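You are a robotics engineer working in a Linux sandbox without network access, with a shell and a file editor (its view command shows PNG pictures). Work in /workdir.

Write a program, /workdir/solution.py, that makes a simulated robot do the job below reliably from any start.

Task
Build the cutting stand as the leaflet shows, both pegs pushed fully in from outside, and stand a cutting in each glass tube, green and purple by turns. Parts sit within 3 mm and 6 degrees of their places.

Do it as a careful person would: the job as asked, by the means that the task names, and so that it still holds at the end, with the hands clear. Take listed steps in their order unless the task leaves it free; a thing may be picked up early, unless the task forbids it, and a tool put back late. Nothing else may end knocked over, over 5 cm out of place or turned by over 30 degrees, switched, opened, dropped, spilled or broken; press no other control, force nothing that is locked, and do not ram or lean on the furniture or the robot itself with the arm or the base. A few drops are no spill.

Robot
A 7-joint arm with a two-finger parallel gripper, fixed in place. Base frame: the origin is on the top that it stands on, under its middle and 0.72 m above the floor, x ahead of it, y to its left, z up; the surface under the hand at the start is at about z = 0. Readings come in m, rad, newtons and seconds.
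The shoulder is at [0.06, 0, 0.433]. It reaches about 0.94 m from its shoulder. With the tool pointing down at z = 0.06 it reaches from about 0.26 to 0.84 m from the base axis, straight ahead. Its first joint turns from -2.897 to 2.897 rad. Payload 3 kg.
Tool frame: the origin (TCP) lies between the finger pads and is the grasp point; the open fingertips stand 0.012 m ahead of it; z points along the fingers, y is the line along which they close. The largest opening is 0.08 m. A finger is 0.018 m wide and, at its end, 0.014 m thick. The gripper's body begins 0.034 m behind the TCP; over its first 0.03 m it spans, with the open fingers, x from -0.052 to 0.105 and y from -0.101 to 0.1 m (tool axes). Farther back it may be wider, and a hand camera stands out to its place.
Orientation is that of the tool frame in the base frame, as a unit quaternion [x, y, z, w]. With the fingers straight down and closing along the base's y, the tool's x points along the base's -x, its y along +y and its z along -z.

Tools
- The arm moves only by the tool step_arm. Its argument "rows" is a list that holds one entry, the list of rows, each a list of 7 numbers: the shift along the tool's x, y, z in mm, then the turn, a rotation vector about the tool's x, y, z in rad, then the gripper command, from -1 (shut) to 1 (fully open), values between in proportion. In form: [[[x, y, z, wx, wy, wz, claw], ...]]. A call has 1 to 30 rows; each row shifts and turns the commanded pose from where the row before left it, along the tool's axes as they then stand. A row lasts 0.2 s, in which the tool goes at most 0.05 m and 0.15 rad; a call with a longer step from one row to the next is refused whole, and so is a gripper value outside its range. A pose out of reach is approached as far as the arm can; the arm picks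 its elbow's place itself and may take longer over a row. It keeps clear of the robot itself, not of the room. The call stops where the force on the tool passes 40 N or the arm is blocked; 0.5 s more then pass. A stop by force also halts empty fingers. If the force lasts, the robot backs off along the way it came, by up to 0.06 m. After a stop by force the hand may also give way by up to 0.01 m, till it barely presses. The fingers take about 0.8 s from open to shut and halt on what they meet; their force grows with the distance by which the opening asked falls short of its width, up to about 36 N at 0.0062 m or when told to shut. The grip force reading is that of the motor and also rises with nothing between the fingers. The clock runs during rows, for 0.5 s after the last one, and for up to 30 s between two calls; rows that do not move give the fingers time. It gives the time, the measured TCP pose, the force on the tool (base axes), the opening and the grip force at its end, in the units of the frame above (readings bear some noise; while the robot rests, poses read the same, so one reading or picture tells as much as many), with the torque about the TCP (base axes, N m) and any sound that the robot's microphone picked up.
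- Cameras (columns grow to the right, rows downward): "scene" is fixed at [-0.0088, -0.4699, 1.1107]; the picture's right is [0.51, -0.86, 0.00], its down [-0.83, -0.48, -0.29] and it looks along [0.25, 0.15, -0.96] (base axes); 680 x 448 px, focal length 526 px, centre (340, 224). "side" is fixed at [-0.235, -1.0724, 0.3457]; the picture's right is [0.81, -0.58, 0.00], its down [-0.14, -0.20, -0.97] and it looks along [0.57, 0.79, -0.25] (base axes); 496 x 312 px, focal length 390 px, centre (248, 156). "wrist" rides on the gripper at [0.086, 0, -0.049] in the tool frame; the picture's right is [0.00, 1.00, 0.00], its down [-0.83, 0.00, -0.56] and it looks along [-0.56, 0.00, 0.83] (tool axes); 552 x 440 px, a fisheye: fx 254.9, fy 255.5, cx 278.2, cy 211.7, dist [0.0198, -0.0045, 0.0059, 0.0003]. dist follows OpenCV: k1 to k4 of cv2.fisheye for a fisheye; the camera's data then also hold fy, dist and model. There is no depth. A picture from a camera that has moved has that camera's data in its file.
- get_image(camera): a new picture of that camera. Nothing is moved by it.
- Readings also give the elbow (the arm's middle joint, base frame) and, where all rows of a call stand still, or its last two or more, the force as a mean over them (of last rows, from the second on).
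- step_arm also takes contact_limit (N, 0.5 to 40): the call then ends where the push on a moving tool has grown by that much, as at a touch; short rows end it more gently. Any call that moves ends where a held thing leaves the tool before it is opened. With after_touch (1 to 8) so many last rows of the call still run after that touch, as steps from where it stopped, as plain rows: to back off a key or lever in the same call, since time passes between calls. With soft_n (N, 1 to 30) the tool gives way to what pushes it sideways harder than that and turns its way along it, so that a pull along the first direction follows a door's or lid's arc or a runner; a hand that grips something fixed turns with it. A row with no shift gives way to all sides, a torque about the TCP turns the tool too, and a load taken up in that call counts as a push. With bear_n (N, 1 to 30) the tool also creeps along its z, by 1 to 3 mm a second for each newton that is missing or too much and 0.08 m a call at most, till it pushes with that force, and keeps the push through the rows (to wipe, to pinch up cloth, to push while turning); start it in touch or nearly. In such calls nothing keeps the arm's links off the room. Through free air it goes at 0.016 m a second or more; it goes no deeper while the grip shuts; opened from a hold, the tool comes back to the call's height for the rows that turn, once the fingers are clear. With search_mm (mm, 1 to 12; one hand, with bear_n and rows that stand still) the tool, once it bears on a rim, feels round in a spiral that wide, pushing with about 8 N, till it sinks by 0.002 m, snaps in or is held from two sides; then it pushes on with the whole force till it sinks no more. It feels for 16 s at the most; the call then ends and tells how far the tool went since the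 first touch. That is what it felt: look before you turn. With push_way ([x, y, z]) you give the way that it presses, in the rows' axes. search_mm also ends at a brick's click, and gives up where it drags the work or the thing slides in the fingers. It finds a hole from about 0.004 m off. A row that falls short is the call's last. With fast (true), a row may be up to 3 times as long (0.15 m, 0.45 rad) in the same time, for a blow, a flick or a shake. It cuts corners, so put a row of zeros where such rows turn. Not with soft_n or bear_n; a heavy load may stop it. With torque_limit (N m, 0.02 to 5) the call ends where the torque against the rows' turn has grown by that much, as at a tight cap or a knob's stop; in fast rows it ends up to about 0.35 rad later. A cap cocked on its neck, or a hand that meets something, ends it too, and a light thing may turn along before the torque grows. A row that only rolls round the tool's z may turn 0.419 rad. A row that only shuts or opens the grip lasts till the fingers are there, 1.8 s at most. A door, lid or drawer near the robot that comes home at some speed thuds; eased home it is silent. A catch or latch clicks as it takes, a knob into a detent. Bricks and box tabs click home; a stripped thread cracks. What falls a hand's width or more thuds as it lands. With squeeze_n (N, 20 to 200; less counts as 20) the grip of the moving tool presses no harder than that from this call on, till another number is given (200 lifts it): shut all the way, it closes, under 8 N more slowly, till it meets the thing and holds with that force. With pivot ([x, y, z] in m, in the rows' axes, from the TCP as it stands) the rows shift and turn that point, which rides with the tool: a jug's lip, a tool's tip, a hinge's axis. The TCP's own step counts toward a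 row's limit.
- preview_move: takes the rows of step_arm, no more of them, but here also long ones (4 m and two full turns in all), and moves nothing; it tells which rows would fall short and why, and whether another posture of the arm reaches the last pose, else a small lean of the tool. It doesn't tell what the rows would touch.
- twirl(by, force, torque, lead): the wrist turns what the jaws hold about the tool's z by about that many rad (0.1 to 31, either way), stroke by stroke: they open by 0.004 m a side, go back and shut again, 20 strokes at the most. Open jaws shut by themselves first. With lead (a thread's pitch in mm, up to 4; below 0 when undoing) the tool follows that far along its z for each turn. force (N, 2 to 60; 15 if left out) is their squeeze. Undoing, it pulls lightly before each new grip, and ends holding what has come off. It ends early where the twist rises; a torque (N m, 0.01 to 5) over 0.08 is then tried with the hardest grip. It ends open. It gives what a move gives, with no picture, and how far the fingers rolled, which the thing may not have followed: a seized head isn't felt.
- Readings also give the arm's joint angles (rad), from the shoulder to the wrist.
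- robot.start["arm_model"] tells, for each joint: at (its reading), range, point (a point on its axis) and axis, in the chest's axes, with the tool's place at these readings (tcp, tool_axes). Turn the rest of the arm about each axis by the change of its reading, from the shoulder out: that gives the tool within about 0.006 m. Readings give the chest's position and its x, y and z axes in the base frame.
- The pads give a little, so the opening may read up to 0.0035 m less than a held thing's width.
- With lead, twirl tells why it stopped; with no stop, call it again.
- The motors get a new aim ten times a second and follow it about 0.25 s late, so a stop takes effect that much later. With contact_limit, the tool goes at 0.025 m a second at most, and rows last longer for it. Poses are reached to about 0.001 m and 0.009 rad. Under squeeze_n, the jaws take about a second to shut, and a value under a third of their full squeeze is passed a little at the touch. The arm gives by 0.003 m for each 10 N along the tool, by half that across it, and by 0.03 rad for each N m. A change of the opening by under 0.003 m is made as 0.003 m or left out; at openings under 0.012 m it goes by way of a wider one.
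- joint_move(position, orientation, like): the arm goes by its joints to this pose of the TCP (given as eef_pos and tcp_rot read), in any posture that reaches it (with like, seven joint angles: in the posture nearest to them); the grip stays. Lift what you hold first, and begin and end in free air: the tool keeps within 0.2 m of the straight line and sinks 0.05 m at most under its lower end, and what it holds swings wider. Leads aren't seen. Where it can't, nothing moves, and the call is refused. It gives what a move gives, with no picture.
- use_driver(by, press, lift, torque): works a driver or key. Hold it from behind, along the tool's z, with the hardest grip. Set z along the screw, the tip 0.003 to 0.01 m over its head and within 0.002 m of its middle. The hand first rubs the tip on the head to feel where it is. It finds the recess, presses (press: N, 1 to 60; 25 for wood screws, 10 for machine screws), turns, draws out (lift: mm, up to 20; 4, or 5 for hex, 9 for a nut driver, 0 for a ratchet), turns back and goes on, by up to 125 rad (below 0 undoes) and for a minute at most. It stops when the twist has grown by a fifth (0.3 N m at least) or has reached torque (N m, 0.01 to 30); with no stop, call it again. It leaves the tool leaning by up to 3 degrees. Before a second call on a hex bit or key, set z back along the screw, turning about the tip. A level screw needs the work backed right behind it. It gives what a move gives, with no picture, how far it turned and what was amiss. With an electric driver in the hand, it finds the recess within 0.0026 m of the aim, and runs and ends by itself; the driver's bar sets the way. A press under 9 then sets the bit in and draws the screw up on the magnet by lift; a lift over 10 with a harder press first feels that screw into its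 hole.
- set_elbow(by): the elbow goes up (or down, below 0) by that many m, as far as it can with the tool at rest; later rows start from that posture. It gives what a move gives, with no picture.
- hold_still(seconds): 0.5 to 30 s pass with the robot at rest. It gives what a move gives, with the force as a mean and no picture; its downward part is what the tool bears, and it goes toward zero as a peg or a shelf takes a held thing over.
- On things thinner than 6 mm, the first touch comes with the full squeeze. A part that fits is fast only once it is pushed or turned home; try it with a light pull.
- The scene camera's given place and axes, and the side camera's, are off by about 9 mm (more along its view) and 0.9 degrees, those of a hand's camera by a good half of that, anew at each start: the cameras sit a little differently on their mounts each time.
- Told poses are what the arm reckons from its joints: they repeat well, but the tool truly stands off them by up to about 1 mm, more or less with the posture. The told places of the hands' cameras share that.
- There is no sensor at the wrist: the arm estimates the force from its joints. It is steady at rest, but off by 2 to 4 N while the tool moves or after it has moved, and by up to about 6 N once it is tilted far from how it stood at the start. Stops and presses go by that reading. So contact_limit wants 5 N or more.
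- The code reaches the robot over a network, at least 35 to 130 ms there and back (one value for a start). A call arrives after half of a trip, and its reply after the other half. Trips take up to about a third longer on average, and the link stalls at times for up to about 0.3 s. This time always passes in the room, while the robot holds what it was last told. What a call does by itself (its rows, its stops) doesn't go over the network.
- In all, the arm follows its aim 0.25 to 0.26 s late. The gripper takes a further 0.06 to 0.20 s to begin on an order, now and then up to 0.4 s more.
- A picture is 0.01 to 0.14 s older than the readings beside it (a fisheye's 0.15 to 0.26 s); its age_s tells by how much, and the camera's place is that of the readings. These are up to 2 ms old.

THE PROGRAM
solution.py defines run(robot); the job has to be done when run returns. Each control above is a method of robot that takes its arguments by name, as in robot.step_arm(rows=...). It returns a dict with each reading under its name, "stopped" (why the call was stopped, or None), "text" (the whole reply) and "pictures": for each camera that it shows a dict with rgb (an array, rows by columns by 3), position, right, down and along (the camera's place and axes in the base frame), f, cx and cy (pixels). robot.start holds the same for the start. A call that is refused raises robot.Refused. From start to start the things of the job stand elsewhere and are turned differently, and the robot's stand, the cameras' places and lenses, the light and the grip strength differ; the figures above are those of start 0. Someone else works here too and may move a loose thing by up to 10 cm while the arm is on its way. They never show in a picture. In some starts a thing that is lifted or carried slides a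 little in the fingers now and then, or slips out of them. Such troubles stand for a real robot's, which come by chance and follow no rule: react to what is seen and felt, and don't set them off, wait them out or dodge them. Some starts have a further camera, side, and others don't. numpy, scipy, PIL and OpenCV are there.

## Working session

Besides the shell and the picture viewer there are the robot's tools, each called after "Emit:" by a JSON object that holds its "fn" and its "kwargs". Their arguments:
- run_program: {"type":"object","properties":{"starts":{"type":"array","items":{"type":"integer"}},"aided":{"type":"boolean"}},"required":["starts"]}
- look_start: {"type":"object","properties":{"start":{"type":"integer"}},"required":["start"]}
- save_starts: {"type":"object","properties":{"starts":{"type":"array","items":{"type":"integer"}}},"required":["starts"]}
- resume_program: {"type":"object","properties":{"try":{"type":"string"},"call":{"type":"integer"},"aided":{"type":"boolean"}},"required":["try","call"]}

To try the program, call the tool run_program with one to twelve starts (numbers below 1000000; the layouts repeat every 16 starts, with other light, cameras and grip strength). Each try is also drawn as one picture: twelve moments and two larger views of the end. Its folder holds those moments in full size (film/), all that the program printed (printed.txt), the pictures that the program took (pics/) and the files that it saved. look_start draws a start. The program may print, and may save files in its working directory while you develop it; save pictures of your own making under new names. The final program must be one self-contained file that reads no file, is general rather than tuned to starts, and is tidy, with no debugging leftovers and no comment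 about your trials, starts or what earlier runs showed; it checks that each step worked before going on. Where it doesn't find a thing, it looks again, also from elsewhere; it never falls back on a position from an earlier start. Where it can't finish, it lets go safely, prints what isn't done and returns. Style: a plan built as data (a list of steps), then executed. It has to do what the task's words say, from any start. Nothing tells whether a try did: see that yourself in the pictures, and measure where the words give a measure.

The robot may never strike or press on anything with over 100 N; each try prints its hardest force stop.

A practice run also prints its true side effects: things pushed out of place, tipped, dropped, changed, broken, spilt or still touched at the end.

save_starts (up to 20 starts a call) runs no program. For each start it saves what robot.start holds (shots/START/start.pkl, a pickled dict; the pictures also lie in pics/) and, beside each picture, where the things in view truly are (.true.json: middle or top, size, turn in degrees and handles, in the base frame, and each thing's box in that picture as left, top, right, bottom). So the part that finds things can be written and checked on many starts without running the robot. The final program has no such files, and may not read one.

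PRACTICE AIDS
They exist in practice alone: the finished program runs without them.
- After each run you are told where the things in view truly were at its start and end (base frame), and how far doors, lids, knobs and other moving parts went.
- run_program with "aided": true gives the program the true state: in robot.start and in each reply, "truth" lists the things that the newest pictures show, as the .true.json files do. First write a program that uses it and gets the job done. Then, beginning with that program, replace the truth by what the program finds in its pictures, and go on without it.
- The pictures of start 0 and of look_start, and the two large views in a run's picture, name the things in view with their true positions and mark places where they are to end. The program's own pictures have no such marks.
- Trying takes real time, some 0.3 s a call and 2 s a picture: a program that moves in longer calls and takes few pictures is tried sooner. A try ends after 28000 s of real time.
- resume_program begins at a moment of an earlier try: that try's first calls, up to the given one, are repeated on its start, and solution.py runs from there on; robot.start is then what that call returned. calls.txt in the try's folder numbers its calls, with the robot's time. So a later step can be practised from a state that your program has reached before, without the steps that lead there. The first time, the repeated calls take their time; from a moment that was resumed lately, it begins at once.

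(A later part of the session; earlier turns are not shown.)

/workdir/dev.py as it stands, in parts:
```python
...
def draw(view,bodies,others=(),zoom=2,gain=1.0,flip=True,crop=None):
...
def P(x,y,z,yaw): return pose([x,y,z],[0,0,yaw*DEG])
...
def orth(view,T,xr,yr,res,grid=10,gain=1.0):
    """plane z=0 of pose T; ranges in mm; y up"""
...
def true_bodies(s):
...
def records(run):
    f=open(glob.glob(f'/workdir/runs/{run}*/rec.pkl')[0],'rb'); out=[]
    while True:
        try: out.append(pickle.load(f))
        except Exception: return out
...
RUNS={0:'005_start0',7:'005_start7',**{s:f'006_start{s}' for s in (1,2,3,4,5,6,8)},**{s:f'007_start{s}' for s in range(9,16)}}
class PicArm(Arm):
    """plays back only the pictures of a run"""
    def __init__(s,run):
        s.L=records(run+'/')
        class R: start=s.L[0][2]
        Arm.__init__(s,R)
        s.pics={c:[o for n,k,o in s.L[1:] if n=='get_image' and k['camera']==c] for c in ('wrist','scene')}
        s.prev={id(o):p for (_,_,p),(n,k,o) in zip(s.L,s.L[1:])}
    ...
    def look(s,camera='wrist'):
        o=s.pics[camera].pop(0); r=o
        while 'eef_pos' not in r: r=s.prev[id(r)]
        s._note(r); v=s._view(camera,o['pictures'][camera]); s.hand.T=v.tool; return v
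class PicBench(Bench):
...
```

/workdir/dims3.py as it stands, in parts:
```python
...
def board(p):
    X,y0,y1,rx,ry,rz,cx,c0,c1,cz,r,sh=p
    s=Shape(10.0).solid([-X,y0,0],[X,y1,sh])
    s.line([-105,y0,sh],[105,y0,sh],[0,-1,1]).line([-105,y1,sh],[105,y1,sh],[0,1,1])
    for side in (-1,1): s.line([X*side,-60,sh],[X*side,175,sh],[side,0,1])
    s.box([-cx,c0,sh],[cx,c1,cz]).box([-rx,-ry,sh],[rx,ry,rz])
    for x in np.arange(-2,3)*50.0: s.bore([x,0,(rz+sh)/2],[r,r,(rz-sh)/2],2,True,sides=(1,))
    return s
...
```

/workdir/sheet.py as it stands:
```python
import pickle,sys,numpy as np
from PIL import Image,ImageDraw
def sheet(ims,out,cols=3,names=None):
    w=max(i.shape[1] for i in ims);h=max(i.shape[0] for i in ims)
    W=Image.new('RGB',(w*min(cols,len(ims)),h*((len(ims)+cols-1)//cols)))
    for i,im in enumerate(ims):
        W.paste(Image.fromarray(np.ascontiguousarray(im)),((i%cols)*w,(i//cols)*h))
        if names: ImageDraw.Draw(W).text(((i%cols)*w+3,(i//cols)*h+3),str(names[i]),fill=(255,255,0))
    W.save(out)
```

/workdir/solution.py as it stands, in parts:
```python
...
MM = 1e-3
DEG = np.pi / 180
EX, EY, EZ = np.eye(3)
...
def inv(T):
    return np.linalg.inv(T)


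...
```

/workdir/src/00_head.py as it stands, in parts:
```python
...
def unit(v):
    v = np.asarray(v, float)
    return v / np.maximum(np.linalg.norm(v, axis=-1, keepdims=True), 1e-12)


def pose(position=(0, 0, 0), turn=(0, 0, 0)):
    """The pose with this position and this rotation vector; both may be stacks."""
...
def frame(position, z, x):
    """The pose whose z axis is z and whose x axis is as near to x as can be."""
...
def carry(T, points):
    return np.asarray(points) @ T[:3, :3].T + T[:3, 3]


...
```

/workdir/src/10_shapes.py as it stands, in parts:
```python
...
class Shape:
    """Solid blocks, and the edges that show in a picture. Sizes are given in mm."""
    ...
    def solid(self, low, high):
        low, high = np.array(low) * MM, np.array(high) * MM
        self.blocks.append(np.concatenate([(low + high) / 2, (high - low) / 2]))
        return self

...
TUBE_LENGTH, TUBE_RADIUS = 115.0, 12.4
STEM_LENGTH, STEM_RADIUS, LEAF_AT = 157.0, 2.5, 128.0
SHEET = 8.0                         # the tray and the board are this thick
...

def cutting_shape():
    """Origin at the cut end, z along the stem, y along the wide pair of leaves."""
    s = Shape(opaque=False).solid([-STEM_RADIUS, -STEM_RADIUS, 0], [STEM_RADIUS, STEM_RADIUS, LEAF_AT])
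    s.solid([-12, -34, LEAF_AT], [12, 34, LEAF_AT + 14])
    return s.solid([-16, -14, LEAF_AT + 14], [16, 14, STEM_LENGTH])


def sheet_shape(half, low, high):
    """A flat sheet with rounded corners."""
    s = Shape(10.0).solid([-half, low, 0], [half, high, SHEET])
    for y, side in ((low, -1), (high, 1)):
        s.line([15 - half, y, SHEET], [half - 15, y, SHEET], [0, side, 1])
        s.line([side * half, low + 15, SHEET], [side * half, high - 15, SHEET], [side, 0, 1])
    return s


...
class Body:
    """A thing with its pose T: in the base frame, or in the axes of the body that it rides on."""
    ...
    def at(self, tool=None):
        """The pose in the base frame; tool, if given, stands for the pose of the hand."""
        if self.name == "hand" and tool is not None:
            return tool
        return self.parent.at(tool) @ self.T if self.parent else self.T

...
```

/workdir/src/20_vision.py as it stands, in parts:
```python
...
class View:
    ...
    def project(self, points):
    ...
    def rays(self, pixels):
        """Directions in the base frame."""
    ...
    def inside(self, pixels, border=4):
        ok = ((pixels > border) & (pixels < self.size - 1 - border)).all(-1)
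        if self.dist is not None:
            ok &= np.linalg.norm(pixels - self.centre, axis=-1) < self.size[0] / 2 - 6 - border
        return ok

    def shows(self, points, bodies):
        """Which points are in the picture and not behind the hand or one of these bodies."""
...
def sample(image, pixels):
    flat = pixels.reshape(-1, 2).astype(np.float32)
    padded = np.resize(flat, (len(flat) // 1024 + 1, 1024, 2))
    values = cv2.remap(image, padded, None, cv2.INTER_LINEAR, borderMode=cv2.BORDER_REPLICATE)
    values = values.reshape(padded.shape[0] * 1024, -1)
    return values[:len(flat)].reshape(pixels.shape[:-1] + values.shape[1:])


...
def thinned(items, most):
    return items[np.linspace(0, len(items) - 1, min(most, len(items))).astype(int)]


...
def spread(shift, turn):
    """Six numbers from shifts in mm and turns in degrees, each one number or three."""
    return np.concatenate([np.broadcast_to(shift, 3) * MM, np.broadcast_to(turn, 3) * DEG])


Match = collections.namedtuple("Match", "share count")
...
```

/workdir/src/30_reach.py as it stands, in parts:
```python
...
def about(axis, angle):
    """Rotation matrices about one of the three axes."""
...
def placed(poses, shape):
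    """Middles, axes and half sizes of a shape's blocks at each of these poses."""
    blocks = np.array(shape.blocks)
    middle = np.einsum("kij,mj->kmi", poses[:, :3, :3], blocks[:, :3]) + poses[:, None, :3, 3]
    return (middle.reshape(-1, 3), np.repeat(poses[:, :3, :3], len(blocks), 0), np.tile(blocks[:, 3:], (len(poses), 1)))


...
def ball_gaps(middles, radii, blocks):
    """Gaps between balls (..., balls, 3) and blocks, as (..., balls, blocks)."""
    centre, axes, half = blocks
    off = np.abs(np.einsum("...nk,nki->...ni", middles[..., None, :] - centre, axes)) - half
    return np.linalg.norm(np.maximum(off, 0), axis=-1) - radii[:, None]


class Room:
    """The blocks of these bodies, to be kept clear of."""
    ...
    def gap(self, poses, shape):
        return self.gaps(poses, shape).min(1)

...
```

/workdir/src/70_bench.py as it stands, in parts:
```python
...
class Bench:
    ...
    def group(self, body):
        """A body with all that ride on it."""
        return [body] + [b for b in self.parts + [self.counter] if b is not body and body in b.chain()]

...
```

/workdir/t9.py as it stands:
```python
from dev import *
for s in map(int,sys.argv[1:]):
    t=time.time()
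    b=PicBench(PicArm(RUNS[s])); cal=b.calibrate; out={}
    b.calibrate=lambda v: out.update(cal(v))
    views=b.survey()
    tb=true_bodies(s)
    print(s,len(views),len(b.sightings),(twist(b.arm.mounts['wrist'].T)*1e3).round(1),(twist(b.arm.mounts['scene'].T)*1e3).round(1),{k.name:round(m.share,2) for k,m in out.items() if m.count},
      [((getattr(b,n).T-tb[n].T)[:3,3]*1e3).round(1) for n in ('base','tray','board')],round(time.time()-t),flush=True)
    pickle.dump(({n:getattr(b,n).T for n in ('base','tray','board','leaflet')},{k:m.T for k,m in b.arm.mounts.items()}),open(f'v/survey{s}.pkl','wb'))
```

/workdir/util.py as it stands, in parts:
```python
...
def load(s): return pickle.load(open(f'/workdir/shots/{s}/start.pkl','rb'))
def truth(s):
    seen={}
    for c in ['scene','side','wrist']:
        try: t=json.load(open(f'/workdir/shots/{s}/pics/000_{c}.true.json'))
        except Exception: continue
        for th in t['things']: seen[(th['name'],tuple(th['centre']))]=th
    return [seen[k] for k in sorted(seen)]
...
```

```bash
cd /workdir && sed -i "s#glob.glob(f'/workdir/runs/{run}\*/rec.pkl')\[0\]#sorted(glob.glob(f'/workdir/runs/{run}*/rec.pkl'))[0]#; s#records(run+'/')#records(run)#" dev.py && ls runs && (python t9.py 2 11 13 15 3 0 1 4 > /tmp/a.txt 2>&1 &  python t9.py 5 6 7 8 9 10 12 14 > /tmp/b.txt 2>&1; wait); cat /tmp/a.txt /tmp/b.txt
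```

```text
002_start0
003_start7
004_start0
005_start0
005_start7
006_start1
006_start2
006_start3
006_start4
006_start5
006_start6
006_start8
007_start10
007_start11
007_start12
007_start13
007_start14
007_start15
007_start9
2 9 12 [  7.7   0.2 -13.   -6.7  -4.    4.8] [ 3.   0.3 12.9  8.8 -5.9 14.7] {'board': 0.82, 'tube': 0.66, 'tray': 0.78, 'lower rail': 0.8, 'top rail': 0.88, 'end': 0.81, 'peg': 0.9, 'base': 0.87, 'leaflet': 0.84} [array([-0.4,  0.5, -0.1]), array([-0.8,  0.5, -0. ]), array([-0.2,  0.5, -0.3])] 26
11 9 13 [ 8.1  5.3  1.6 -1.9  1.8  5.1] [  4.9  -6.6 -13.1  -9.4   8.4  -3.3] {'board': 0.81, 'tube': 0.61, 'tray': 0.87, 'lower rail': 0.87, 'top rail': 0.94, 'end': 0.74, 'peg': 0.91, 'base': 0.83, 'leaflet': 0.79} [array([ 0.3, -0.2,  0.5]), array([0.9, 0.1, 0.3]), array([ 0.1, -0.3, -0.2])] 38
13 9 13 [-6.3 -0.5  7.  13.9 -9.4  3.8] [-3.3 -6.4 -4.  21.6  9.9  0.8] {'board': 0.79, 'tube': 0.6, 'tray': 0.77, 'lower rail': 0.8, 'top rail': 0.82, 'end': 0.9, 'peg': 0.9, 'base': 0.81, 'leaflet': 0.87} [array([ 0.4,  0.7, -0.8]), array([ 0.8,  0.9, -0.9]), array([ 0.4,  0.8, -0.9])] 39
15 9 16 [ 5.1  0.6 -1.3 12.6  3.5 -6.1] [ 4.3 -0.6 -0.9 -7.4  8.4 15.6] {'board': 0.83, 'tube': 0.7, 'tray': 0.75, 'lower rail': 0.77, 'top rail': 0.85, 'end': 0.81, 'peg': 0.64, 'base': 0.83, 'leaflet': 0.81} [array([-0.3,  1.3,  1.5]), array([-0.4,  1.5,  2.4]), array([-0. ,  1.8, -0.3])] 29
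3 9 18 [ 1.3  2.9  4.8  1.4 10.1  3.6] [-8.4 -3.   7.2 -1.8  8.  -5.7] {'board': 0.9, 'tube': 0.9, 'tray': 0.95, 'lower rail': 0.91, 'top rail': 0.98, 'end': 0.84, 'peg': 0.9, 'base': 0.89, 'leaflet': 0.86} [array([-0.5,  0.6,  0.4]), array([-0.4,  0.2,  0.2]), array([-0.5,  0.1, -0.1])] 29
0 9 17 [-0.1  1.8  3.9 -4.1  8.7  1.7] [-7.2 -9.  -4.6 -2.2  5.6 -5.5] {'board': 0.84, 'tube': 0.69, 'tray': 0.8, 'lower rail': 0.76, 'top rail': 0.81, 'end': 0.71, 'peg': 0.76, 'base': 0.87, 'leaflet': 0.77} [array([0.4, 0.9, 0.7]), array([-0.6,  0.5,  1. ]), array([ 0.5,  0.6, -0.1])] 32
1 9 17 [-1.6 -0.5  0.2 -9.2  9.  -2.3] [ 0.2 -2.4  1.7  0.6  7.  -6.7] {'board': 0.85, 'tube': 0.83, 'tray': 0.93, 'lower rail': 0.88, 'top rail': 0.97, 'end': 0.84, 'peg': 0.81, 'base': 0.87, 'leaflet': 0.86} [array([-0.4,  0.9, -1.8]), array([ 0.2,  0.4, -1.8]), array([-0.1,  0.8, -2. ])] 27
4 9 18 [-1.2 -2.3  1.9  4.   3.2 -4.7] [ -5.2  -1.7   6.   14.1  14.7 -15.7] {'board': 0.82, 'tube': 0.71, 'tray': 0.88, 'lower rail': 0.9, 'top rail': 0.97, 'end': 0.88, 'peg': 0.85, 'base': 0.87, 'leaflet': 0.84} [array([-0.6, -1.2,  0.4]), array([-0.4, -0.5,  0.4]), array([ 0.4, -1.2, -0.3])] 29
5 9 14 [ 3.3 -0.8 -3.5 -1.2  0.7 -7.7] [  4.3   0.6  -4.9  -2.4  -2.2 -13.5] {'board': 0.83, 'tube': 0.74, 'tray': 0.86, 'lower rail': 0.89, 'top rail': 0.97, 'end': 0.8, 'peg': 0.93, 'base': 0.85, 'leaflet': 0.83} [array([-0.1,  0.4,  0.1]), array([-0. ,  0.6,  0.3]), array([-0.6, -0.1, -0.9])] 30
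6 9 17 [ 2.   2.4  4.8  1.6  7.1 -0.4] [  0.1  -2.6   1.    1.3 -10.8   0.8] {'board': 0.76, 'tube': 0.67, 'tray': 0.82, 'lower rail': 0.87, 'top rail': 0.96, 'end': 0.81, 'peg': 0.95, 'base': 0.75, 'leaflet': 0.86} [array([-0. , -0.4,  0.2]), array([ 0.5, -0. , -0. ]), array([ 0.5, -0.6, -0.1])] 39
7 9 6 [  1.    5.1 -12.6  -5.   -7.3  -5.2] [-7.6 -8.7 -8.5 17.1 -8.3  5.4] {'board': 0.76, 'tube': 0.67, 'tray': 0.9, 'lower rail': 0.89, 'top rail': 0.94, 'end': 0.83, 'peg': 0.9, 'base': 0.88, 'leaflet': 0.85} [array([ 0.8, -0.5,  0.9]), array([ 0.2, -0.2,  0.8]), array([ 0.4,  0.8, -0.2])] 38
8 9 14 [ 0.6 -0.8 -0.8  2.1 -2.9 -5.8] [ -7.1   0.2  -4.1  -9.8  -8.6 -14.9] {'board': 0.85, 'tube': 0.74, 'tray': 0.87, 'lower rail': 0.79, 'top rail': 0.87, 'end': 0.85, 'peg': 0.93, 'base': 0.82, 'leaflet': 0.87} [array([ 1.1,  0. , -0.2]), array([ 0.2,  0.3, -0.1]), array([ 0.4,  0.3, -0.8])] 25
9 9 14 [ 2.4  2.3 -7.8 -4.7 -6.1  5.2] [  5.7   7.6  -7.   -6.7 -16.2  -3. ] {'board': 0.86, 'tube': 0.64, 'tray': 0.88, 'lower rail': 0.9, 'top rail': 0.96, 'end': 0.84, 'peg': 0.93, 'base': 0.9, 'leaflet': 0.9} [array([ 0.2, -0.6,  0.7]), array([ 0.5, -0.6,  0.6]), array([ 0.5, -0.2,  0. ])] 31
10 9 16 [-2.9 -0.7 -3.7 -2.7  0.4  8.4] [ -0.3   1.9 -16.2  11.8   8.3  -6.3] {'board': 0.81, 'tube': 0.67, 'tray': 0.87, 'lower rail': 0.9, 'top rail': 0.94, 'end': 0.82, 'peg': 0.9, 'base': 0.86, 'leaflet': 0.83} [array([-1.3,  0.8,  1.4]), array([-0.2,  0.1,  2.5]), array([-0.8,  1.5,  0.2])] 30
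12 9 15 [-4.1  1.3  2.3 -0.2 -3.9  9.3] [-3.5 -0.6  3.4  3.8 12.1  9.8] {'board': 0.83, 'tube': 0.63, 'tray': 0.86, 'lower rail': 0.88, 'top rail': 0.95, 'end': 0.76, 'peg': 0.92, 'base': 0.86, 'leaflet': 0.85} [array([-0.8, -0.5,  0.3]), array([-0.4, -0.3,  0.5]), array([-0.3, -0.7, -0.3])] 26
14 9 14 [-0.3 -1.6 -2.1  0.1 10.1 -1. ] [  4.3  -3.  -14.2   2.6 -17.7   0. ] {'board': 0.84, 'tube': 0.74, 'tray': 0.86, 'lower rail': 0.88, 'top rail': 0.97, 'end': 0.85, 'peg': 0.91, 'base': 0.87, 'leaflet': 0.84} [array([-0.1, -0.5,  0.5]), array([ 0.4, -0.4,  0.6]), array([-0.1,  0.4,  0.2])] 25
```

```bash
cd /workdir && cat >> dev.py <<'E'
def surveyed(s):
    """bench with saved survey result and the survey's views"""
    b=PicBench(PicArm(RUNS[s])); a=b.arm
    T,M=pickle.load(open(f'/workdir/v/survey{s}.pkl','rb'))
    for n in T: getattr(b,n).T=T[n]
    for k in M: a.mounts[k].T=M[k]
    for x in (b.board,b.tray,b.base): b.bodies+=b.group(x)
    b.bodies.append(b.leaflet)
    views=[a.look() for _ in range(len(a.pics['wrist']))]
    a.look('scene'); views.append(a.look('scene'))
    return b,views
def tile(ims,cols):
    h=max(i.shape[0] for i in ims); w=max(i.shape[1] for i in ims)
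    out=np.zeros((h*-(-len(ims)//cols),w*cols,3),np.uint8)
    for k,i in enumerate(ims): out[k//cols*h:k//cols*h+i.shape[0],k%cols*w:k%cols*w+i.shape[1]]=i
    return out
def save(im,name): Image.fromarray(np.ascontiguousarray(im)).save(f'/workdir/v/{name}.png')
E
cat > t10.py <<'E'
from dev import *
for s in map(int,sys.argv[1:]):
    b,views=surveyed(s)
    save(tile([draw(v,[],zoom=2)[100:,100:1000] for v in views[4:8]],2),f'board{s}')
E
python t10.py 1 12 6
```

```text
(no output)
```

View /workdir/v/board1.png

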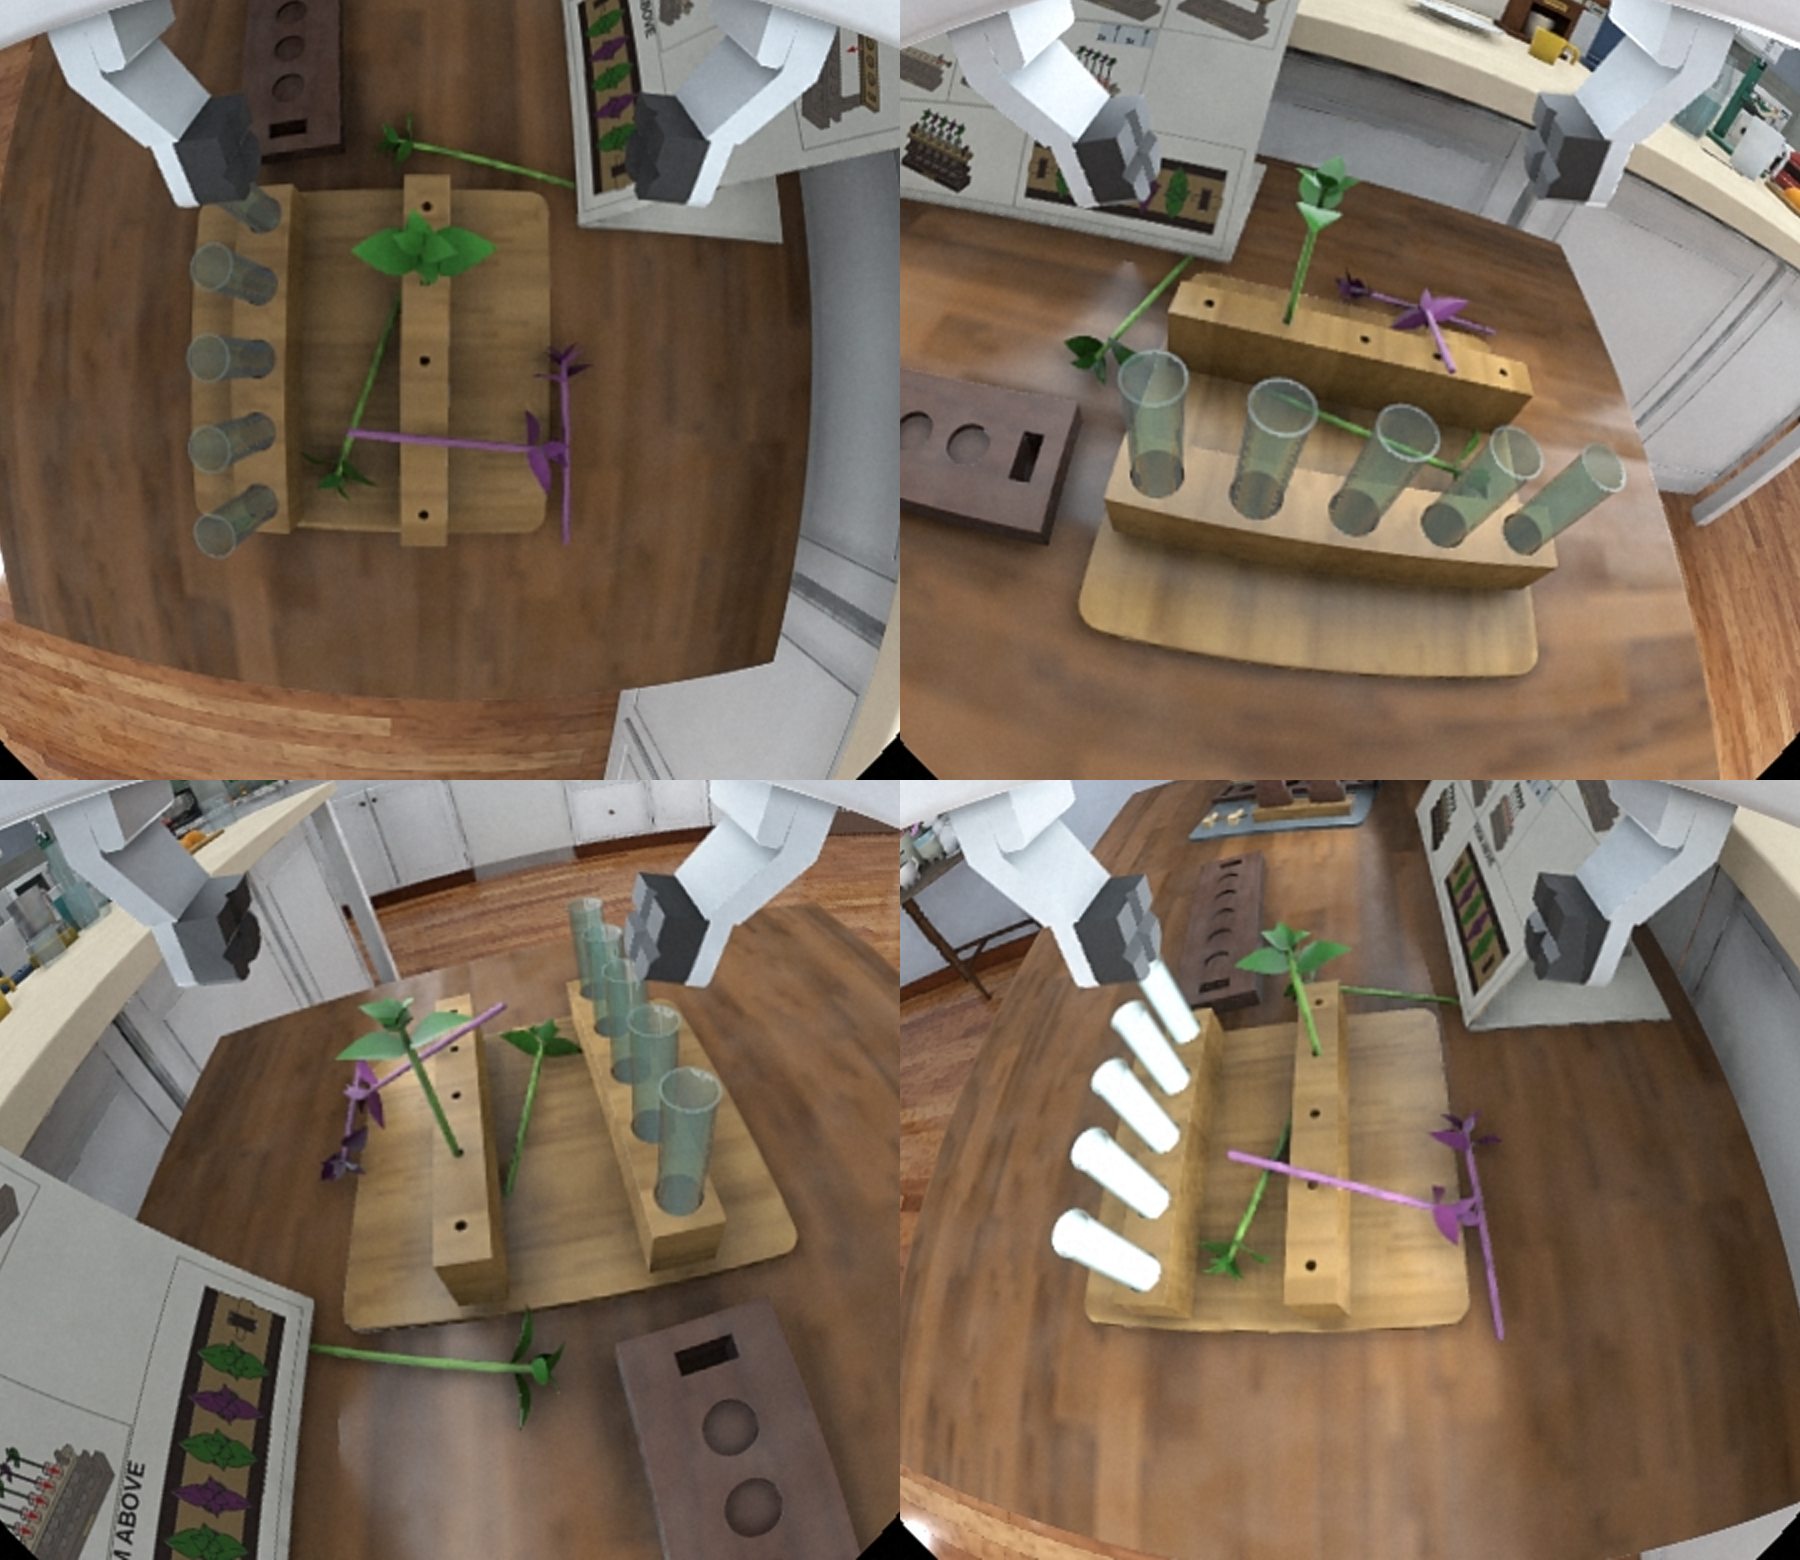

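```bash
cd /workdir && cat > t11.py <<'E'
from dev import *
from util import truth
def tints(rgb):
    r,g,b=cv2.split(rgb+6); l=(r+g+b)/3
    return (g-np.maximum(r,b))/l,(np.minimum(r,b)-g)/l
ims=[]
for s in range(16):
    b,views=surveyed(s); tb=true_bodies(s)
    off=(b.board.T-tb['board'].T)[:3,3]
    for t in truth(s):
        if 'cutting' in t['name'] and 'base' not in t['name'] and abs(t['centre'][2]-.086)<.002:
            T=P(*(np.array(t['centre'])+off),t['yaw'])@pose([0,0,-.0785])
            for v in views[4:8]:
                # billboard facing the camera
                c=carry(T,[0,0,.135]); F=frame(c,v.eye-c,np.cross(EZ,v.eye-c))
                if (t['name'][0],s) in (('m',11),('i',11),('i',5),('m',14),('i',14),('m',4)): ims.append(orth(v,F,(-45,45),(-45,45),.4,grid=None))
            print(s,t['name'],t['size'] if 'size' in t else t)
save(tile(ims,8),'heads')
E
python t11.py
```

```text
0 mint cutting [0.034, 0.069, 0.157]
0 mint cutting [0.034, 0.069, 0.157]
1 mint cutting [0.034, 0.069, 0.157]
2 mint cutting [0.034, 0.069, 0.157]
3 inch plant cutting [0.034, 0.069, 0.157]
4 inch plant cutting [0.034, 0.069, 0.157]
4 mint cutting [0.034, 0.069, 0.157]
5 inch plant cutting [0.034, 0.069, 0.157]
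5 inch plant cutting [0.034, 0.069, 0.157]
7 inch plant cutting [0.034, 0.069, 0.157]
8 inch plant cutting [0.034, 0.069, 0.157]
9 inch plant cutting [0.034, 0.069, 0.157]
10 mint cutting [0.034, 0.069, 0.157]
11 inch plant cutting [0.034, 0.069, 0.157]
11 mint cutting [0.034, 0.069, 0.157]
11 mint cutting [0.034, 0.069, 0.157]
14 inch plant cutting [0.034, 0.069, 0.157]
14 mint cutting [0.034, 0.069, 0.157]
15 inch plant cutting [0.034, 0.069, 0.157]
```

View /workdir/v/heads.png

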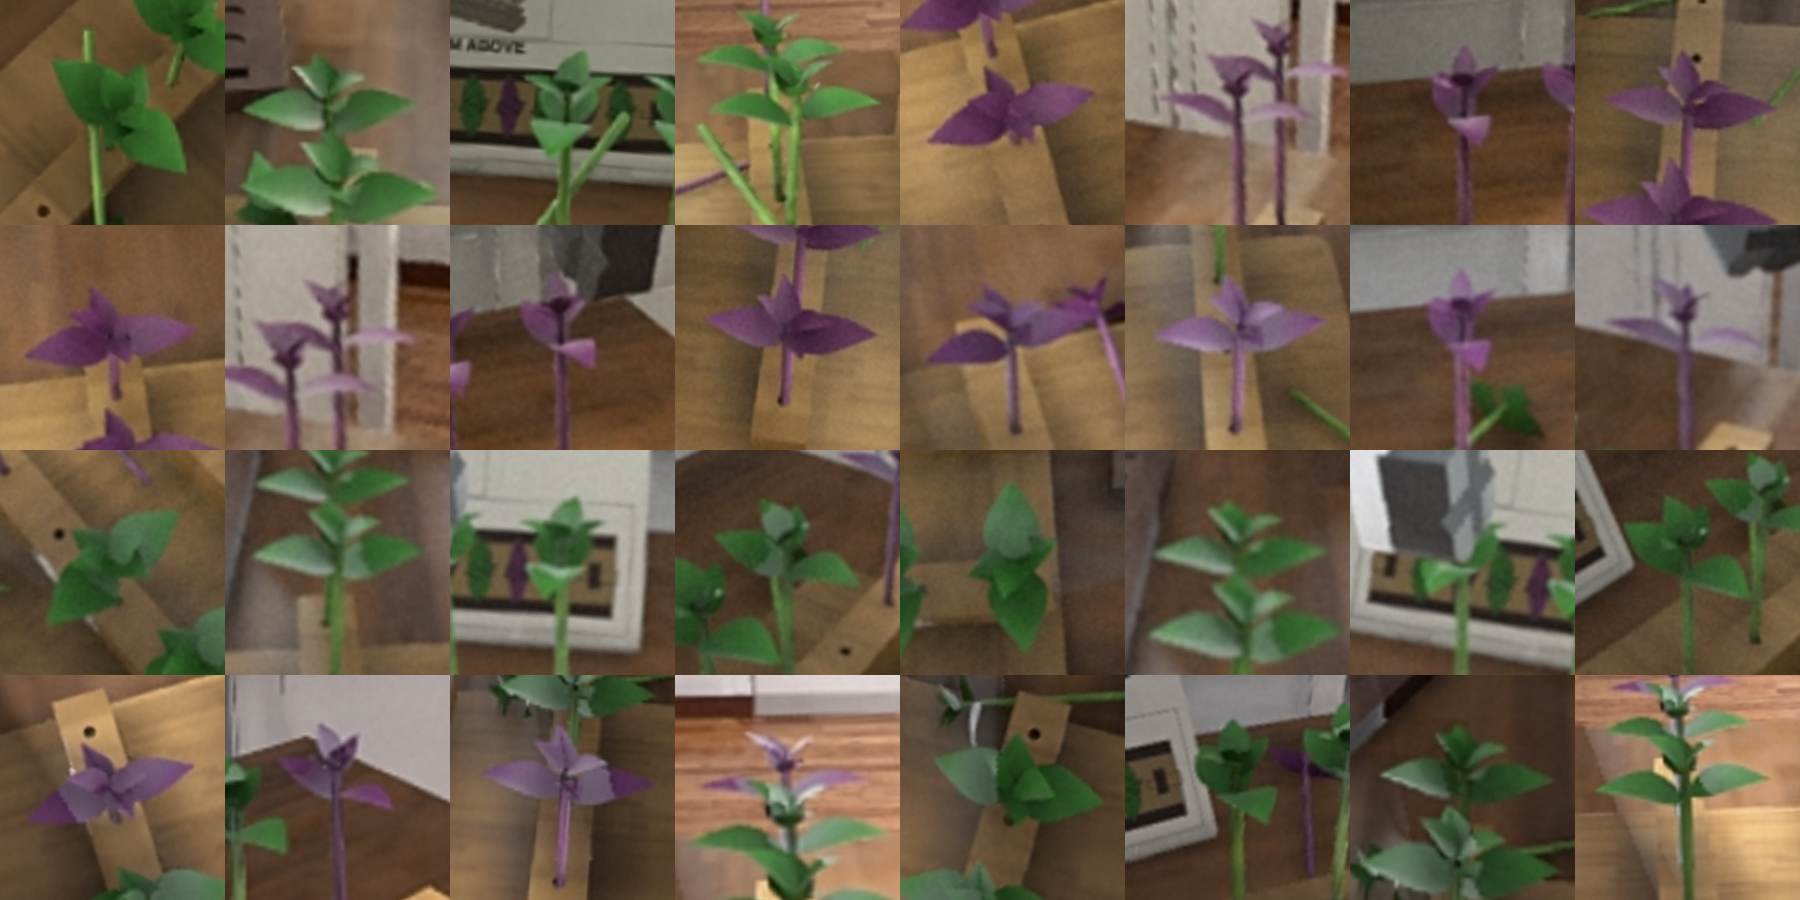

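```bash
cd /workdir && cat > t11.py <<'E'
from dev import *
from util import truth
def tints(rgb):
    r,g,b=cv2.split(rgb+6); l=(r+g+b)/3
    return (g-np.maximum(r,b))/l,(np.minimum(r,b)-g)/l
xs=np.arange(-24,24.1,1);ys=np.arange(-40,40.1,1);zs=np.arange(105,165.1,1)
G=np.stack(np.meshgrid(xs,ys,zs,indexing='ij'),-1)*MM
acc={0:[],1:[]}
for s in range(16):
    b,views=surveyed(s); tb=true_bodies(s)
    off=(b.board.T-tb['board'].T)[:3,3]
    for t in truth(s):
        if 'cutting' in t['name'] and 'base' not in t['name'] and abs(t['centre'][2]-.086)<.002:
            T=P(*(np.array(t['centre'])+off),t['yaw'])@pose([0,0,-.0785]); k=int(t['name'][0]=='i')
            for v in views[3:8]:
                if not v.shows(carry(T,[[0,.03,.13],[0,-.03,.13],[0,0,.15]]),[]).all(): continue
                m=(tints(v.rgb)[k]>(.08,.05)[k]).astype(np.float32)
                acc[k].append(sample(m,v.project(carry(T,G.reshape(-1,3)))).reshape(G.shape[:3]))
ims=[]
for k in (0,1):
    A=np.mean(acc[k],0); print(len(acc[k]))
    A=np.clip((A-.6)/.4,0,1)
    for M,xr,yr in ((A.max(0).T[::-1],ys,zs),(A.max(1).T[::-1],xs,zs),(A[:,:,18:33].max(2),ys,xs),(A[:,:,35:].max(2),ys,xs)):
        im=cv2.resize((M*255).astype(np.uint8),None,fx=6,fy=6,interpolation=cv2.INTER_NEAREST); im=np.dstack([im]*3)
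        for i,x in enumerate(xr):
            if x%10==0: im[:,i*6+3,0]=255; cv2.putText(im,str(int(x)),(i*6+4,10),0,.35,(255,255,0))
        for i,y in enumerate(yr[::-1]):
            if y%10==0: im[i*6+3,:,0]=255; cv2.putText(im,str(int(y)),(0,i*6),0,.35,(255,255,0))
        ims.append(im)
save(tile(ims,4),'heads')
E
python t11.py
```

```text
36
41
```

View /workdir/v/heads.png

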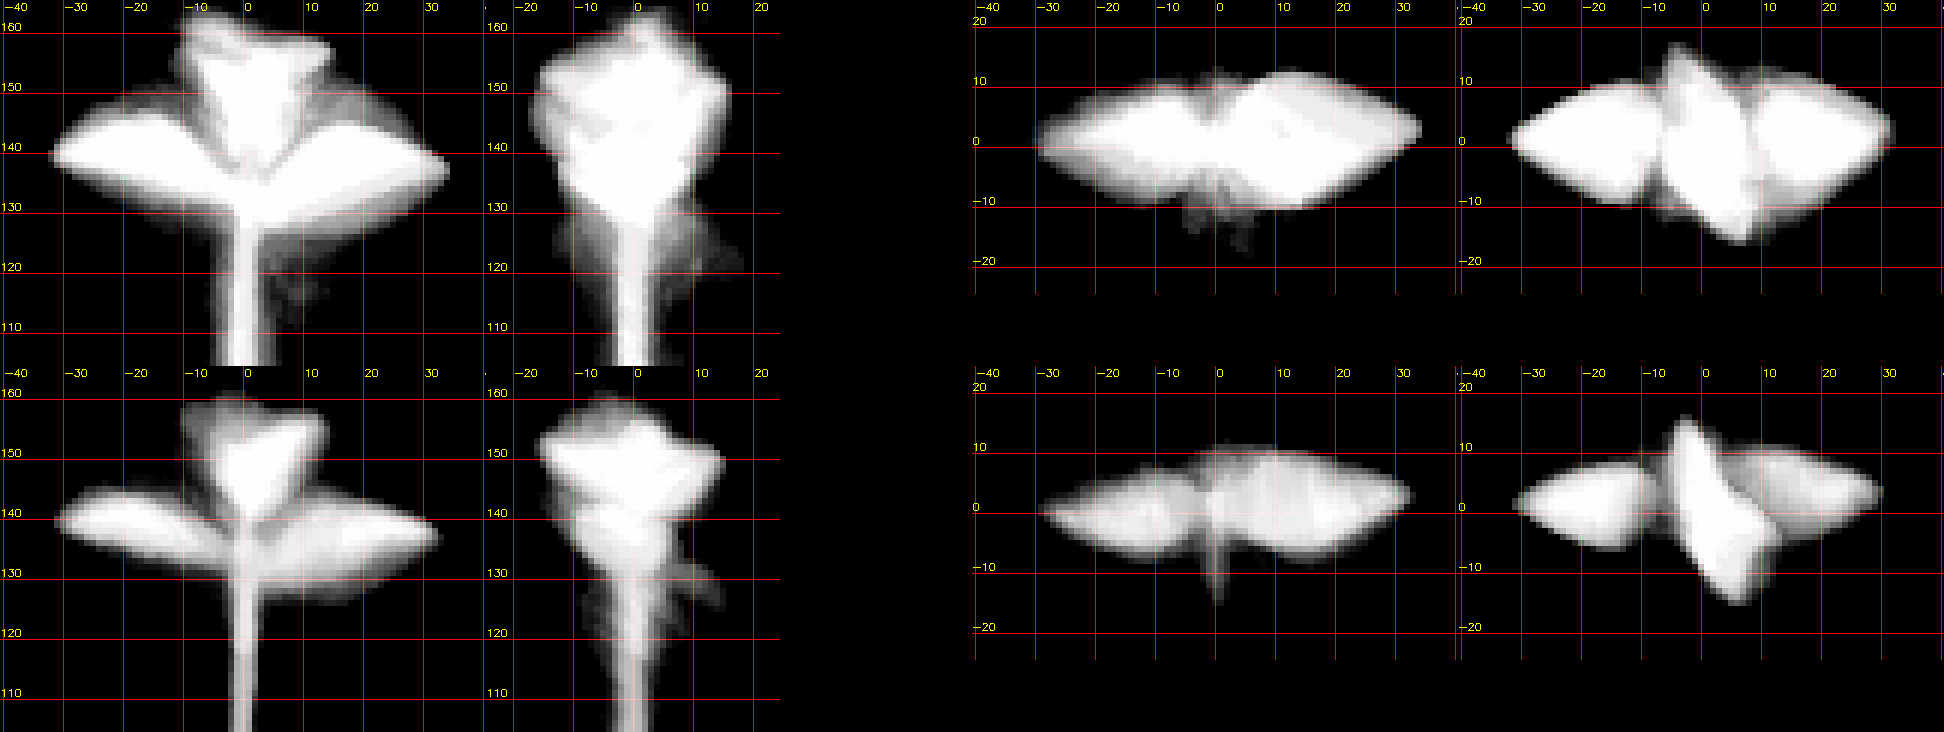

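```bash
cd /workdir && cat > src/25_plants.py <<'E'


# ---------------------------------------------------------------- cuttings in pictures

LEAVES = np.array([(0, 8, 134), (0, 14, 137), (0, 20, 139), (0, 26, 139), (0, 30, 139), (5, 14, 137), (-5, 14, 137),
                   (3, 22, 139), (-3, 22, 139), (6, -2, 146), (11, -3.5, 149), (0, 6, 153), (0, 0, 142), (0, 0, 150)]) * MM
LEAVES = np.concatenate([LEAVES, LEAVES * [-1, -1, 1]])
SPINE = np.outer(np.arange(1.5, 128, 4), EZ) * MM
BEYOND = np.outer([-7, -4, -1.5], EZ) * MM
MIDDLE = pose(STEM_LENGTH / 2 * MM * EZ)


@functools.lru_cache(32)
def tint(view, colour):
    """How green or how purple each pixel is, from 0 to 1."""
    red, green, blue = cv2.split(view.rgb + 6)
    lead = green - np.maximum(red, blue) if colour == "green" else np.minimum(red, blue) - green
    return cv2.GaussianBlur(np.clip((3 * lead / (red + green + blue) - 0.07) / 0.17, 0, 1), (0, 0), 0.6)


def likeness(cutting, changes, views):
    """How much the views show of a cutting after each of these changes of its pose, summed over its points."""
    total = np.zeros(len(changes))
    for view in views:
        poses, image = cutting.at(view.tool) @ changes, tint(view, cutting.colour)
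        spine, leaves, beyond = (points @ poses[:, :3, :3].transpose(0, 2, 1) + poses[:, None, :3, 3]
                                 for points in (SPINE, LEAVES, BEYOND))
        side = STEM_RADIUS * MM * unit(np.cross(poses[:, None, :3, 2], spine - view.eye))
        marks = [(leaves, 0.7), (beyond, -1)] + [(spine + k * side, weight) for k, weight in
                                                 ((-1.9, -0.3), (-0.45, 0.5), (0.45, 0.5), (1.9, -0.3))]
        for points, weight in marks:
            pixels = view.project(points)
            total += weight * (sample(image, pixels) * view.inside(pixels, 0)).sum(1)
    return total


def fit_cutting(cutting, views, bodies, wide, about=MIDDLE):
    """Moves a cutting to where the views show it; wide tells how far off it may be, in the axes of about."""
    draw = np.random.default_rng(0)
    mean, scatter = np.zeros(6), np.diag(wide)
    for _ in range(12):
        tries = mean + draw.normal(size=(160, 6)) @ scatter.T
        changes = about @ pose(tries[:, :3], tries[:, 3:]) @ inv(about)
        best = tries[np.argsort(0.15 * ((tries / wide) ** 2).sum(1) - likeness(cutting, changes, views))[:20]]
        scatter = np.linalg.cholesky(0.75 * (best - mean).T @ (best - mean) / len(best) + 0.25 * scatter @ scatter.T)
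        mean = best.mean(0)
    cutting.T = cutting.T @ about @ pose(mean[:3], mean[3:]) @ inv(about)
    hits = []
    for view in views:
        points = carry(cutting.at(view.tool), np.concatenate([SPINE, LEAVES[::2]]))
        hits += list(sample(tint(view, cutting.colour), view.project(points[view.shows(points, bodies)])) > 0.3)
    return Match(float(np.sum(hits) / max(len(hits), 1)), len(hits))


def coloured_points(colour, views, bodies, centre, reach):
    """Points within reach of a centre that have this colour in nearly every view that shows them."""
    masks = [cv2.dilate(tint(view, colour), np.ones((2, 2), np.uint8)) for view in views]
    points = []
    for view in views:
        pixels = np.argwhere(tint(view, colour) > 0.5)[:, ::-1]
        pixels = thinned(pixels[view.inside(pixels)], 2500)
        distance = np.linalg.norm(centre - view.eye)
        along = np.arange(max(distance - reach, 0.05), distance + reach, 0.003)
        cloud = (view.eye + view.rays(pixels)[:, None] * along[:, None]).reshape(-1, 3)
        points.append(cloud[(np.abs(cloud[:, 2] - 0.09) < 0.092) & (np.linalg.norm(cloud - centre, axis=1) < reach)])
    points = np.unique(np.round(np.concatenate(points) / 0.002), axis=0) * 0.002
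    hits = np.array([sample(mask, view.project(points)) > 0.4 for view, mask in zip(views, masks)])
    likely = hits.sum(0) >= min(3, len(views))
    points, hits = points[likely], hits[:, likely]
    shown = np.array([view.shows(points, bodies) for view in views])
    points = points[((hits & shown).sum(0) >= 2) & ((hits & shown).sum(0) >= 0.74 * shown.sum(0))]
    printed = [body for body in bodies if body.name == "leaflet"]
    return points[ball_gaps(points, np.full(len(points), 0.004), Room(printed).blocks).min(1) > 0]


def stem_through(points):
    """A pose whose z axis runs along the longest straight row among the points, with its origin in the row's middle."""
    a, b = points[np.random.default_rng(len(points)).integers(len(points), size=(2, 6000))]
    apart = np.abs(np.linalg.norm(b - a, axis=1) - 0.085) < 0.055
    few, best = thinned(points, 1500), np.zeros((0, 3))
    most = 10
    for start, end in zip(a[apart][:700], b[apart]):
        axis = unit(end - start)
        offsets = few - (start + end) / 2
        along = offsets @ axis
        near = ((offsets ** 2).sum(1) - along ** 2 < 0.003 ** 2) & (np.abs(along) < 0.11)
        filled = len(np.unique(np.round(along[near] / 0.005)))
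        if filled > most:
            most, best = filled, few[near]
    if len(best):
        axes = np.linalg.svd(best - best.mean(0), full_matrices=False)[2]
        middle = best.mean(0) + axes[0] * np.mean(np.percentile((best - best.mean(0)) @ axes[0], [0, 100]))
        return frame(middle, axes[0], axes[1])
    return None


def find_cuttings(colour, views, bodies, centre, reach):
    """The cuttings of a colour that the views show near a centre, the clearest first."""
    points, found = coloured_points(colour, views, bodies, centre, reach), []
    ways = np.array([pose(turn=flip * np.pi * EX) @ pose(shift * MM * EZ, roll * DEG * EZ) @ inv(MIDDLE)
                     for flip in (0, 1) for shift in range(-52, 53, 4) for roll in range(0, 180, 20)])
    for _ in range(7):
        line = stem_through(points) if len(points) > 10 else None
        if line is None:
            break
        cutting = Body(f"{colour} cutting", cutting_shape(), line, kind="cutting")
        cutting.colour = colour
        cutting.T = line @ ways[likeness(cutting, ways, views).argmax()]
        match = fit_cutting(cutting, views, bodies, spread([1.5, 1.5, 3], [2, 2, 12]))
        own = ball_gaps(points, np.full(len(points), 0.004), placed(cutting.T[None], cutting.shape)).min(1) < 0
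        on_line = np.linalg.norm(carry(inv(line), points)[:, :2], axis=1) < 0.004
        good = match.share > 0.7 and match.count > 40 and all(gap(cutting.T @ MIDDLE, other.T @ MIDDLE)[0] > 0.008 for other in found)
        points = points[~(on_line | own & good)]
        found += [cutting] * bool(good)
        print("   ", colour, len(points), match, (carry(cutting.T, MIDDLE[:3, 3]) * 1e3).round(), good)
    return found
E
python - <<'E'
p='/workdir/src/10_shapes.py'
s=open(p).read()
a=s.index("def cutting_shape"); b=s.index("def sheet_shape")
s=s[:a]+'''def cutting_shape():
    """Origin at the cut end, z along the stem, y along the wide pair of leaves."""
    s = Shape(opaque=False).solid([-STEM_RADIUS, -STEM_RADIUS, 0], [STEM_RADIUS, STEM_RADIUS, LEAF_AT])
    s.solid([-10, -22, LEAF_AT], [10, 22, LEAF_AT + 12]).solid([-4, -34, LEAF_AT + 5], [4, 34, LEAF_AT + 12])
    return s.solid([-16, -10, LEAF_AT + 13], [16, 10, STEM_LENGTH])


'''+s[b:]
s=s.replace("157.0, 2.5, 128.0","157.0, 2.5, 130.0")
open(p,'w').write(s)
E
cat > t12.py <<'E'
from dev import *
from util import truth
for s in map(int,sys.argv[1:]):
    b,views=surveyed(s); t=time.time(); tb=true_bodies(s)
    c=carry(b.board.T,[0,.13,.05]); cs=[]
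    for col in ('green','purple'): cs+=find_cuttings(col,views[3:8],b.bodies,c,.42)
    tr=[x for x in truth(s) if 'cutting' in x['name'] and 'base' not in x['name']]
    print('start',s,len(cs),round(time.time()-t,1))
    for k in cs:
        m=carry(k.T,MIDDLE[:3,3]); d=min((np.array(x['centre'])-m for x in tr),key=np.linalg.norm)
        print('  ',k.colour,(m*1e3).round(),'err',(d*1e3).round(1),'end z',round(k.T[2,3]*1e3,1),'head z',round(carry(k.T,[0,0,.138])[2]*1e3,1),'leaf slope',round(np.degrees(np.arcsin(abs(k.T[2,1])))))
    save(tile([draw(v,cs,zoom=2)[100:,100:1000] for v in views[4:8]],2),f'board{s}')
    pickle.dump([(k.colour,k.T) for k in cs],open(f'v/cut{s}.pkl','wb'))
E
python t12.py 1 12
```

```text
Traceback (most recent call last):
  File "/workdir/t12.py", line 6, in <module>
    for col in ('green','purple'): cs+=find_cuttings(col,views[3:8],b.bodies,c,.42)
                                       ~~~~~~~~~~~~~^^^^^^^^^^^^^^^^^^^^^^^^^^^^^^^
  File "solution_dev", line 736, in find_cuttings
  File "solution_dev", line 706, in coloured_points
IndexError: boolean index did not match indexed array along axis 1; size of axis is 3 but size of corresponding boolean axis is 1
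```

```bash
cd /workdir && python - <<'E'
p='/workdir/src/20_vision.py'
s=open(p).read()
s=s.replace('''    values = values.reshape(padded.shape[0] * 1024, -1)
    return values[:len(flat)].reshape(pixels.shape[:-1] + values.shape[1:])
''','''    return values.reshape((-1,) + image.shape[2:])[:len(flat)].reshape(pixels.shape[:-1] + image.shape[2:])
''')
open(p,'w').write(s)
E
python t12.py 1 12
```

```text
    green 8075 Match(share=0.926605504587156, count=218) [543. 286.   6.] True
    green 6007 Match(share=0.8577981651376146, count=218) [726. 354.  15.] True
    green 2464 Match(share=0.9878787878787879, count=165) [642. 334.  85.] True
    green 2376 Match(share=0.8669724770642202, count=218) [544. 285.   7.] False
    green 2321 Match(share=0.8493150684931506, count=219) [726. 354.  15.] False
    green 2147 Match(share=0.39285714285714285, count=140) [423. 305.  47.] False
    green 2004 Match(share=0.28289473684210525, count=152) [447. 287.  98.] False
    purple 3691 Match(share=0.9130434782608695, count=230) [698. 424.  54.] True
    purple 1579 Match(share=0.8391304347826087, count=230) [653. 488.   9.] True
    purple 1362 Match(share=0.8434782608695652, count=230) [653. 488.  10.] False
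    purple 1276 Match(share=0.8347826086956521, count=230) [653. 488.   9.] False
    purple 1122 Match(share=0.43043478260869567, count=230) [683. 525.  12.] False
    purple 1001 Match(share=0.4652173913043478, count=230) [656. 436.  63.] False
    purple 888 Match(share=0.6381578947368421, count=152) [681. 510. -12.] False
start 1 5 8.3
   green [543. 286.   6.] err [ 1.5 -1.2  2.5] end z -0.5 head z 11.8 leaf slope 22
   green [726. 354.  15.] err [-28.6  70.4  40.8] end z 8.0 head z 20.6 leaf slope 18
   green [642. 334.  85.] err [0.1 0.1 1.3] end z 6.2 head z 144.2 leaf slope 1
   purple [698. 424.  54.] err [-1.  -0.3  2.4] end z 88.6 head z 27.0 leaf slope 35
   purple [653. 488.   9.] err [-0.8 -3.   1.8] end z 0.5 head z 15.7 leaf slope 38
    green 7453 Match(share=0.8521739130434782, count=230) [158. 579.  25.] True
    green 6319 Match(share=0.8256880733944955, count=218) [130. 464.  10.] True
    green 6051 Match(share=0.8391304347826087, count=230) [159. 580.  26.] False
    green 5744 Match(share=0.8304347826086956, count=230) [158. 580.  24.] False
    green 5569 Match(share=0.8391304347826087, count=230) [159. 580.  26.] False
    green 5297 Match(share=0.8347826086956521, count=230) [158. 580.  25.] False
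    green 5048 Match(share=0.5720720720720721, count=222) [172. 582.  75.] False
    purple 2933 Match(share=0.9039301310043668, count=229) [144. 685.  28.] True
    purple 1229 Match(share=0.8115183246073299, count=191) [178. 842.  13.] True
    purple 1041 Match(share=0.8995633187772926, count=229) [144. 684.  29.] False
    purple 944 Match(share=0.8951965065502183, count=229) [144. 685.  28.] False
    purple 854 Match(share=0.8167539267015707, count=191) [179. 842.  13.] False
    purple 709 Match(share=0.8072916666666666, count=192) [178. 842.  12.] False
    purple 625 Match(share=0.8125, count=192) [178. 842.  12.] False
start 12 4 7.4
   green [158. 579.  25.] err [-26.3  90.  -12.5] end z 29.0 head z 22.8 leaf slope 45
   green [130. 464.  10.] err [-0.9 -1.2 -0.7] end z 4.5 head z 13.7 leaf slope 63
   purple [144. 685.  28.] err [-1.1 -0.5 -1.3] end z 39.1 head z 20.0 leaf slope 35
   purple [178. 842.  13.] err [-0.4 -1.8  0.3] end z 1.9 head z 20.9 leaf slope 30
```

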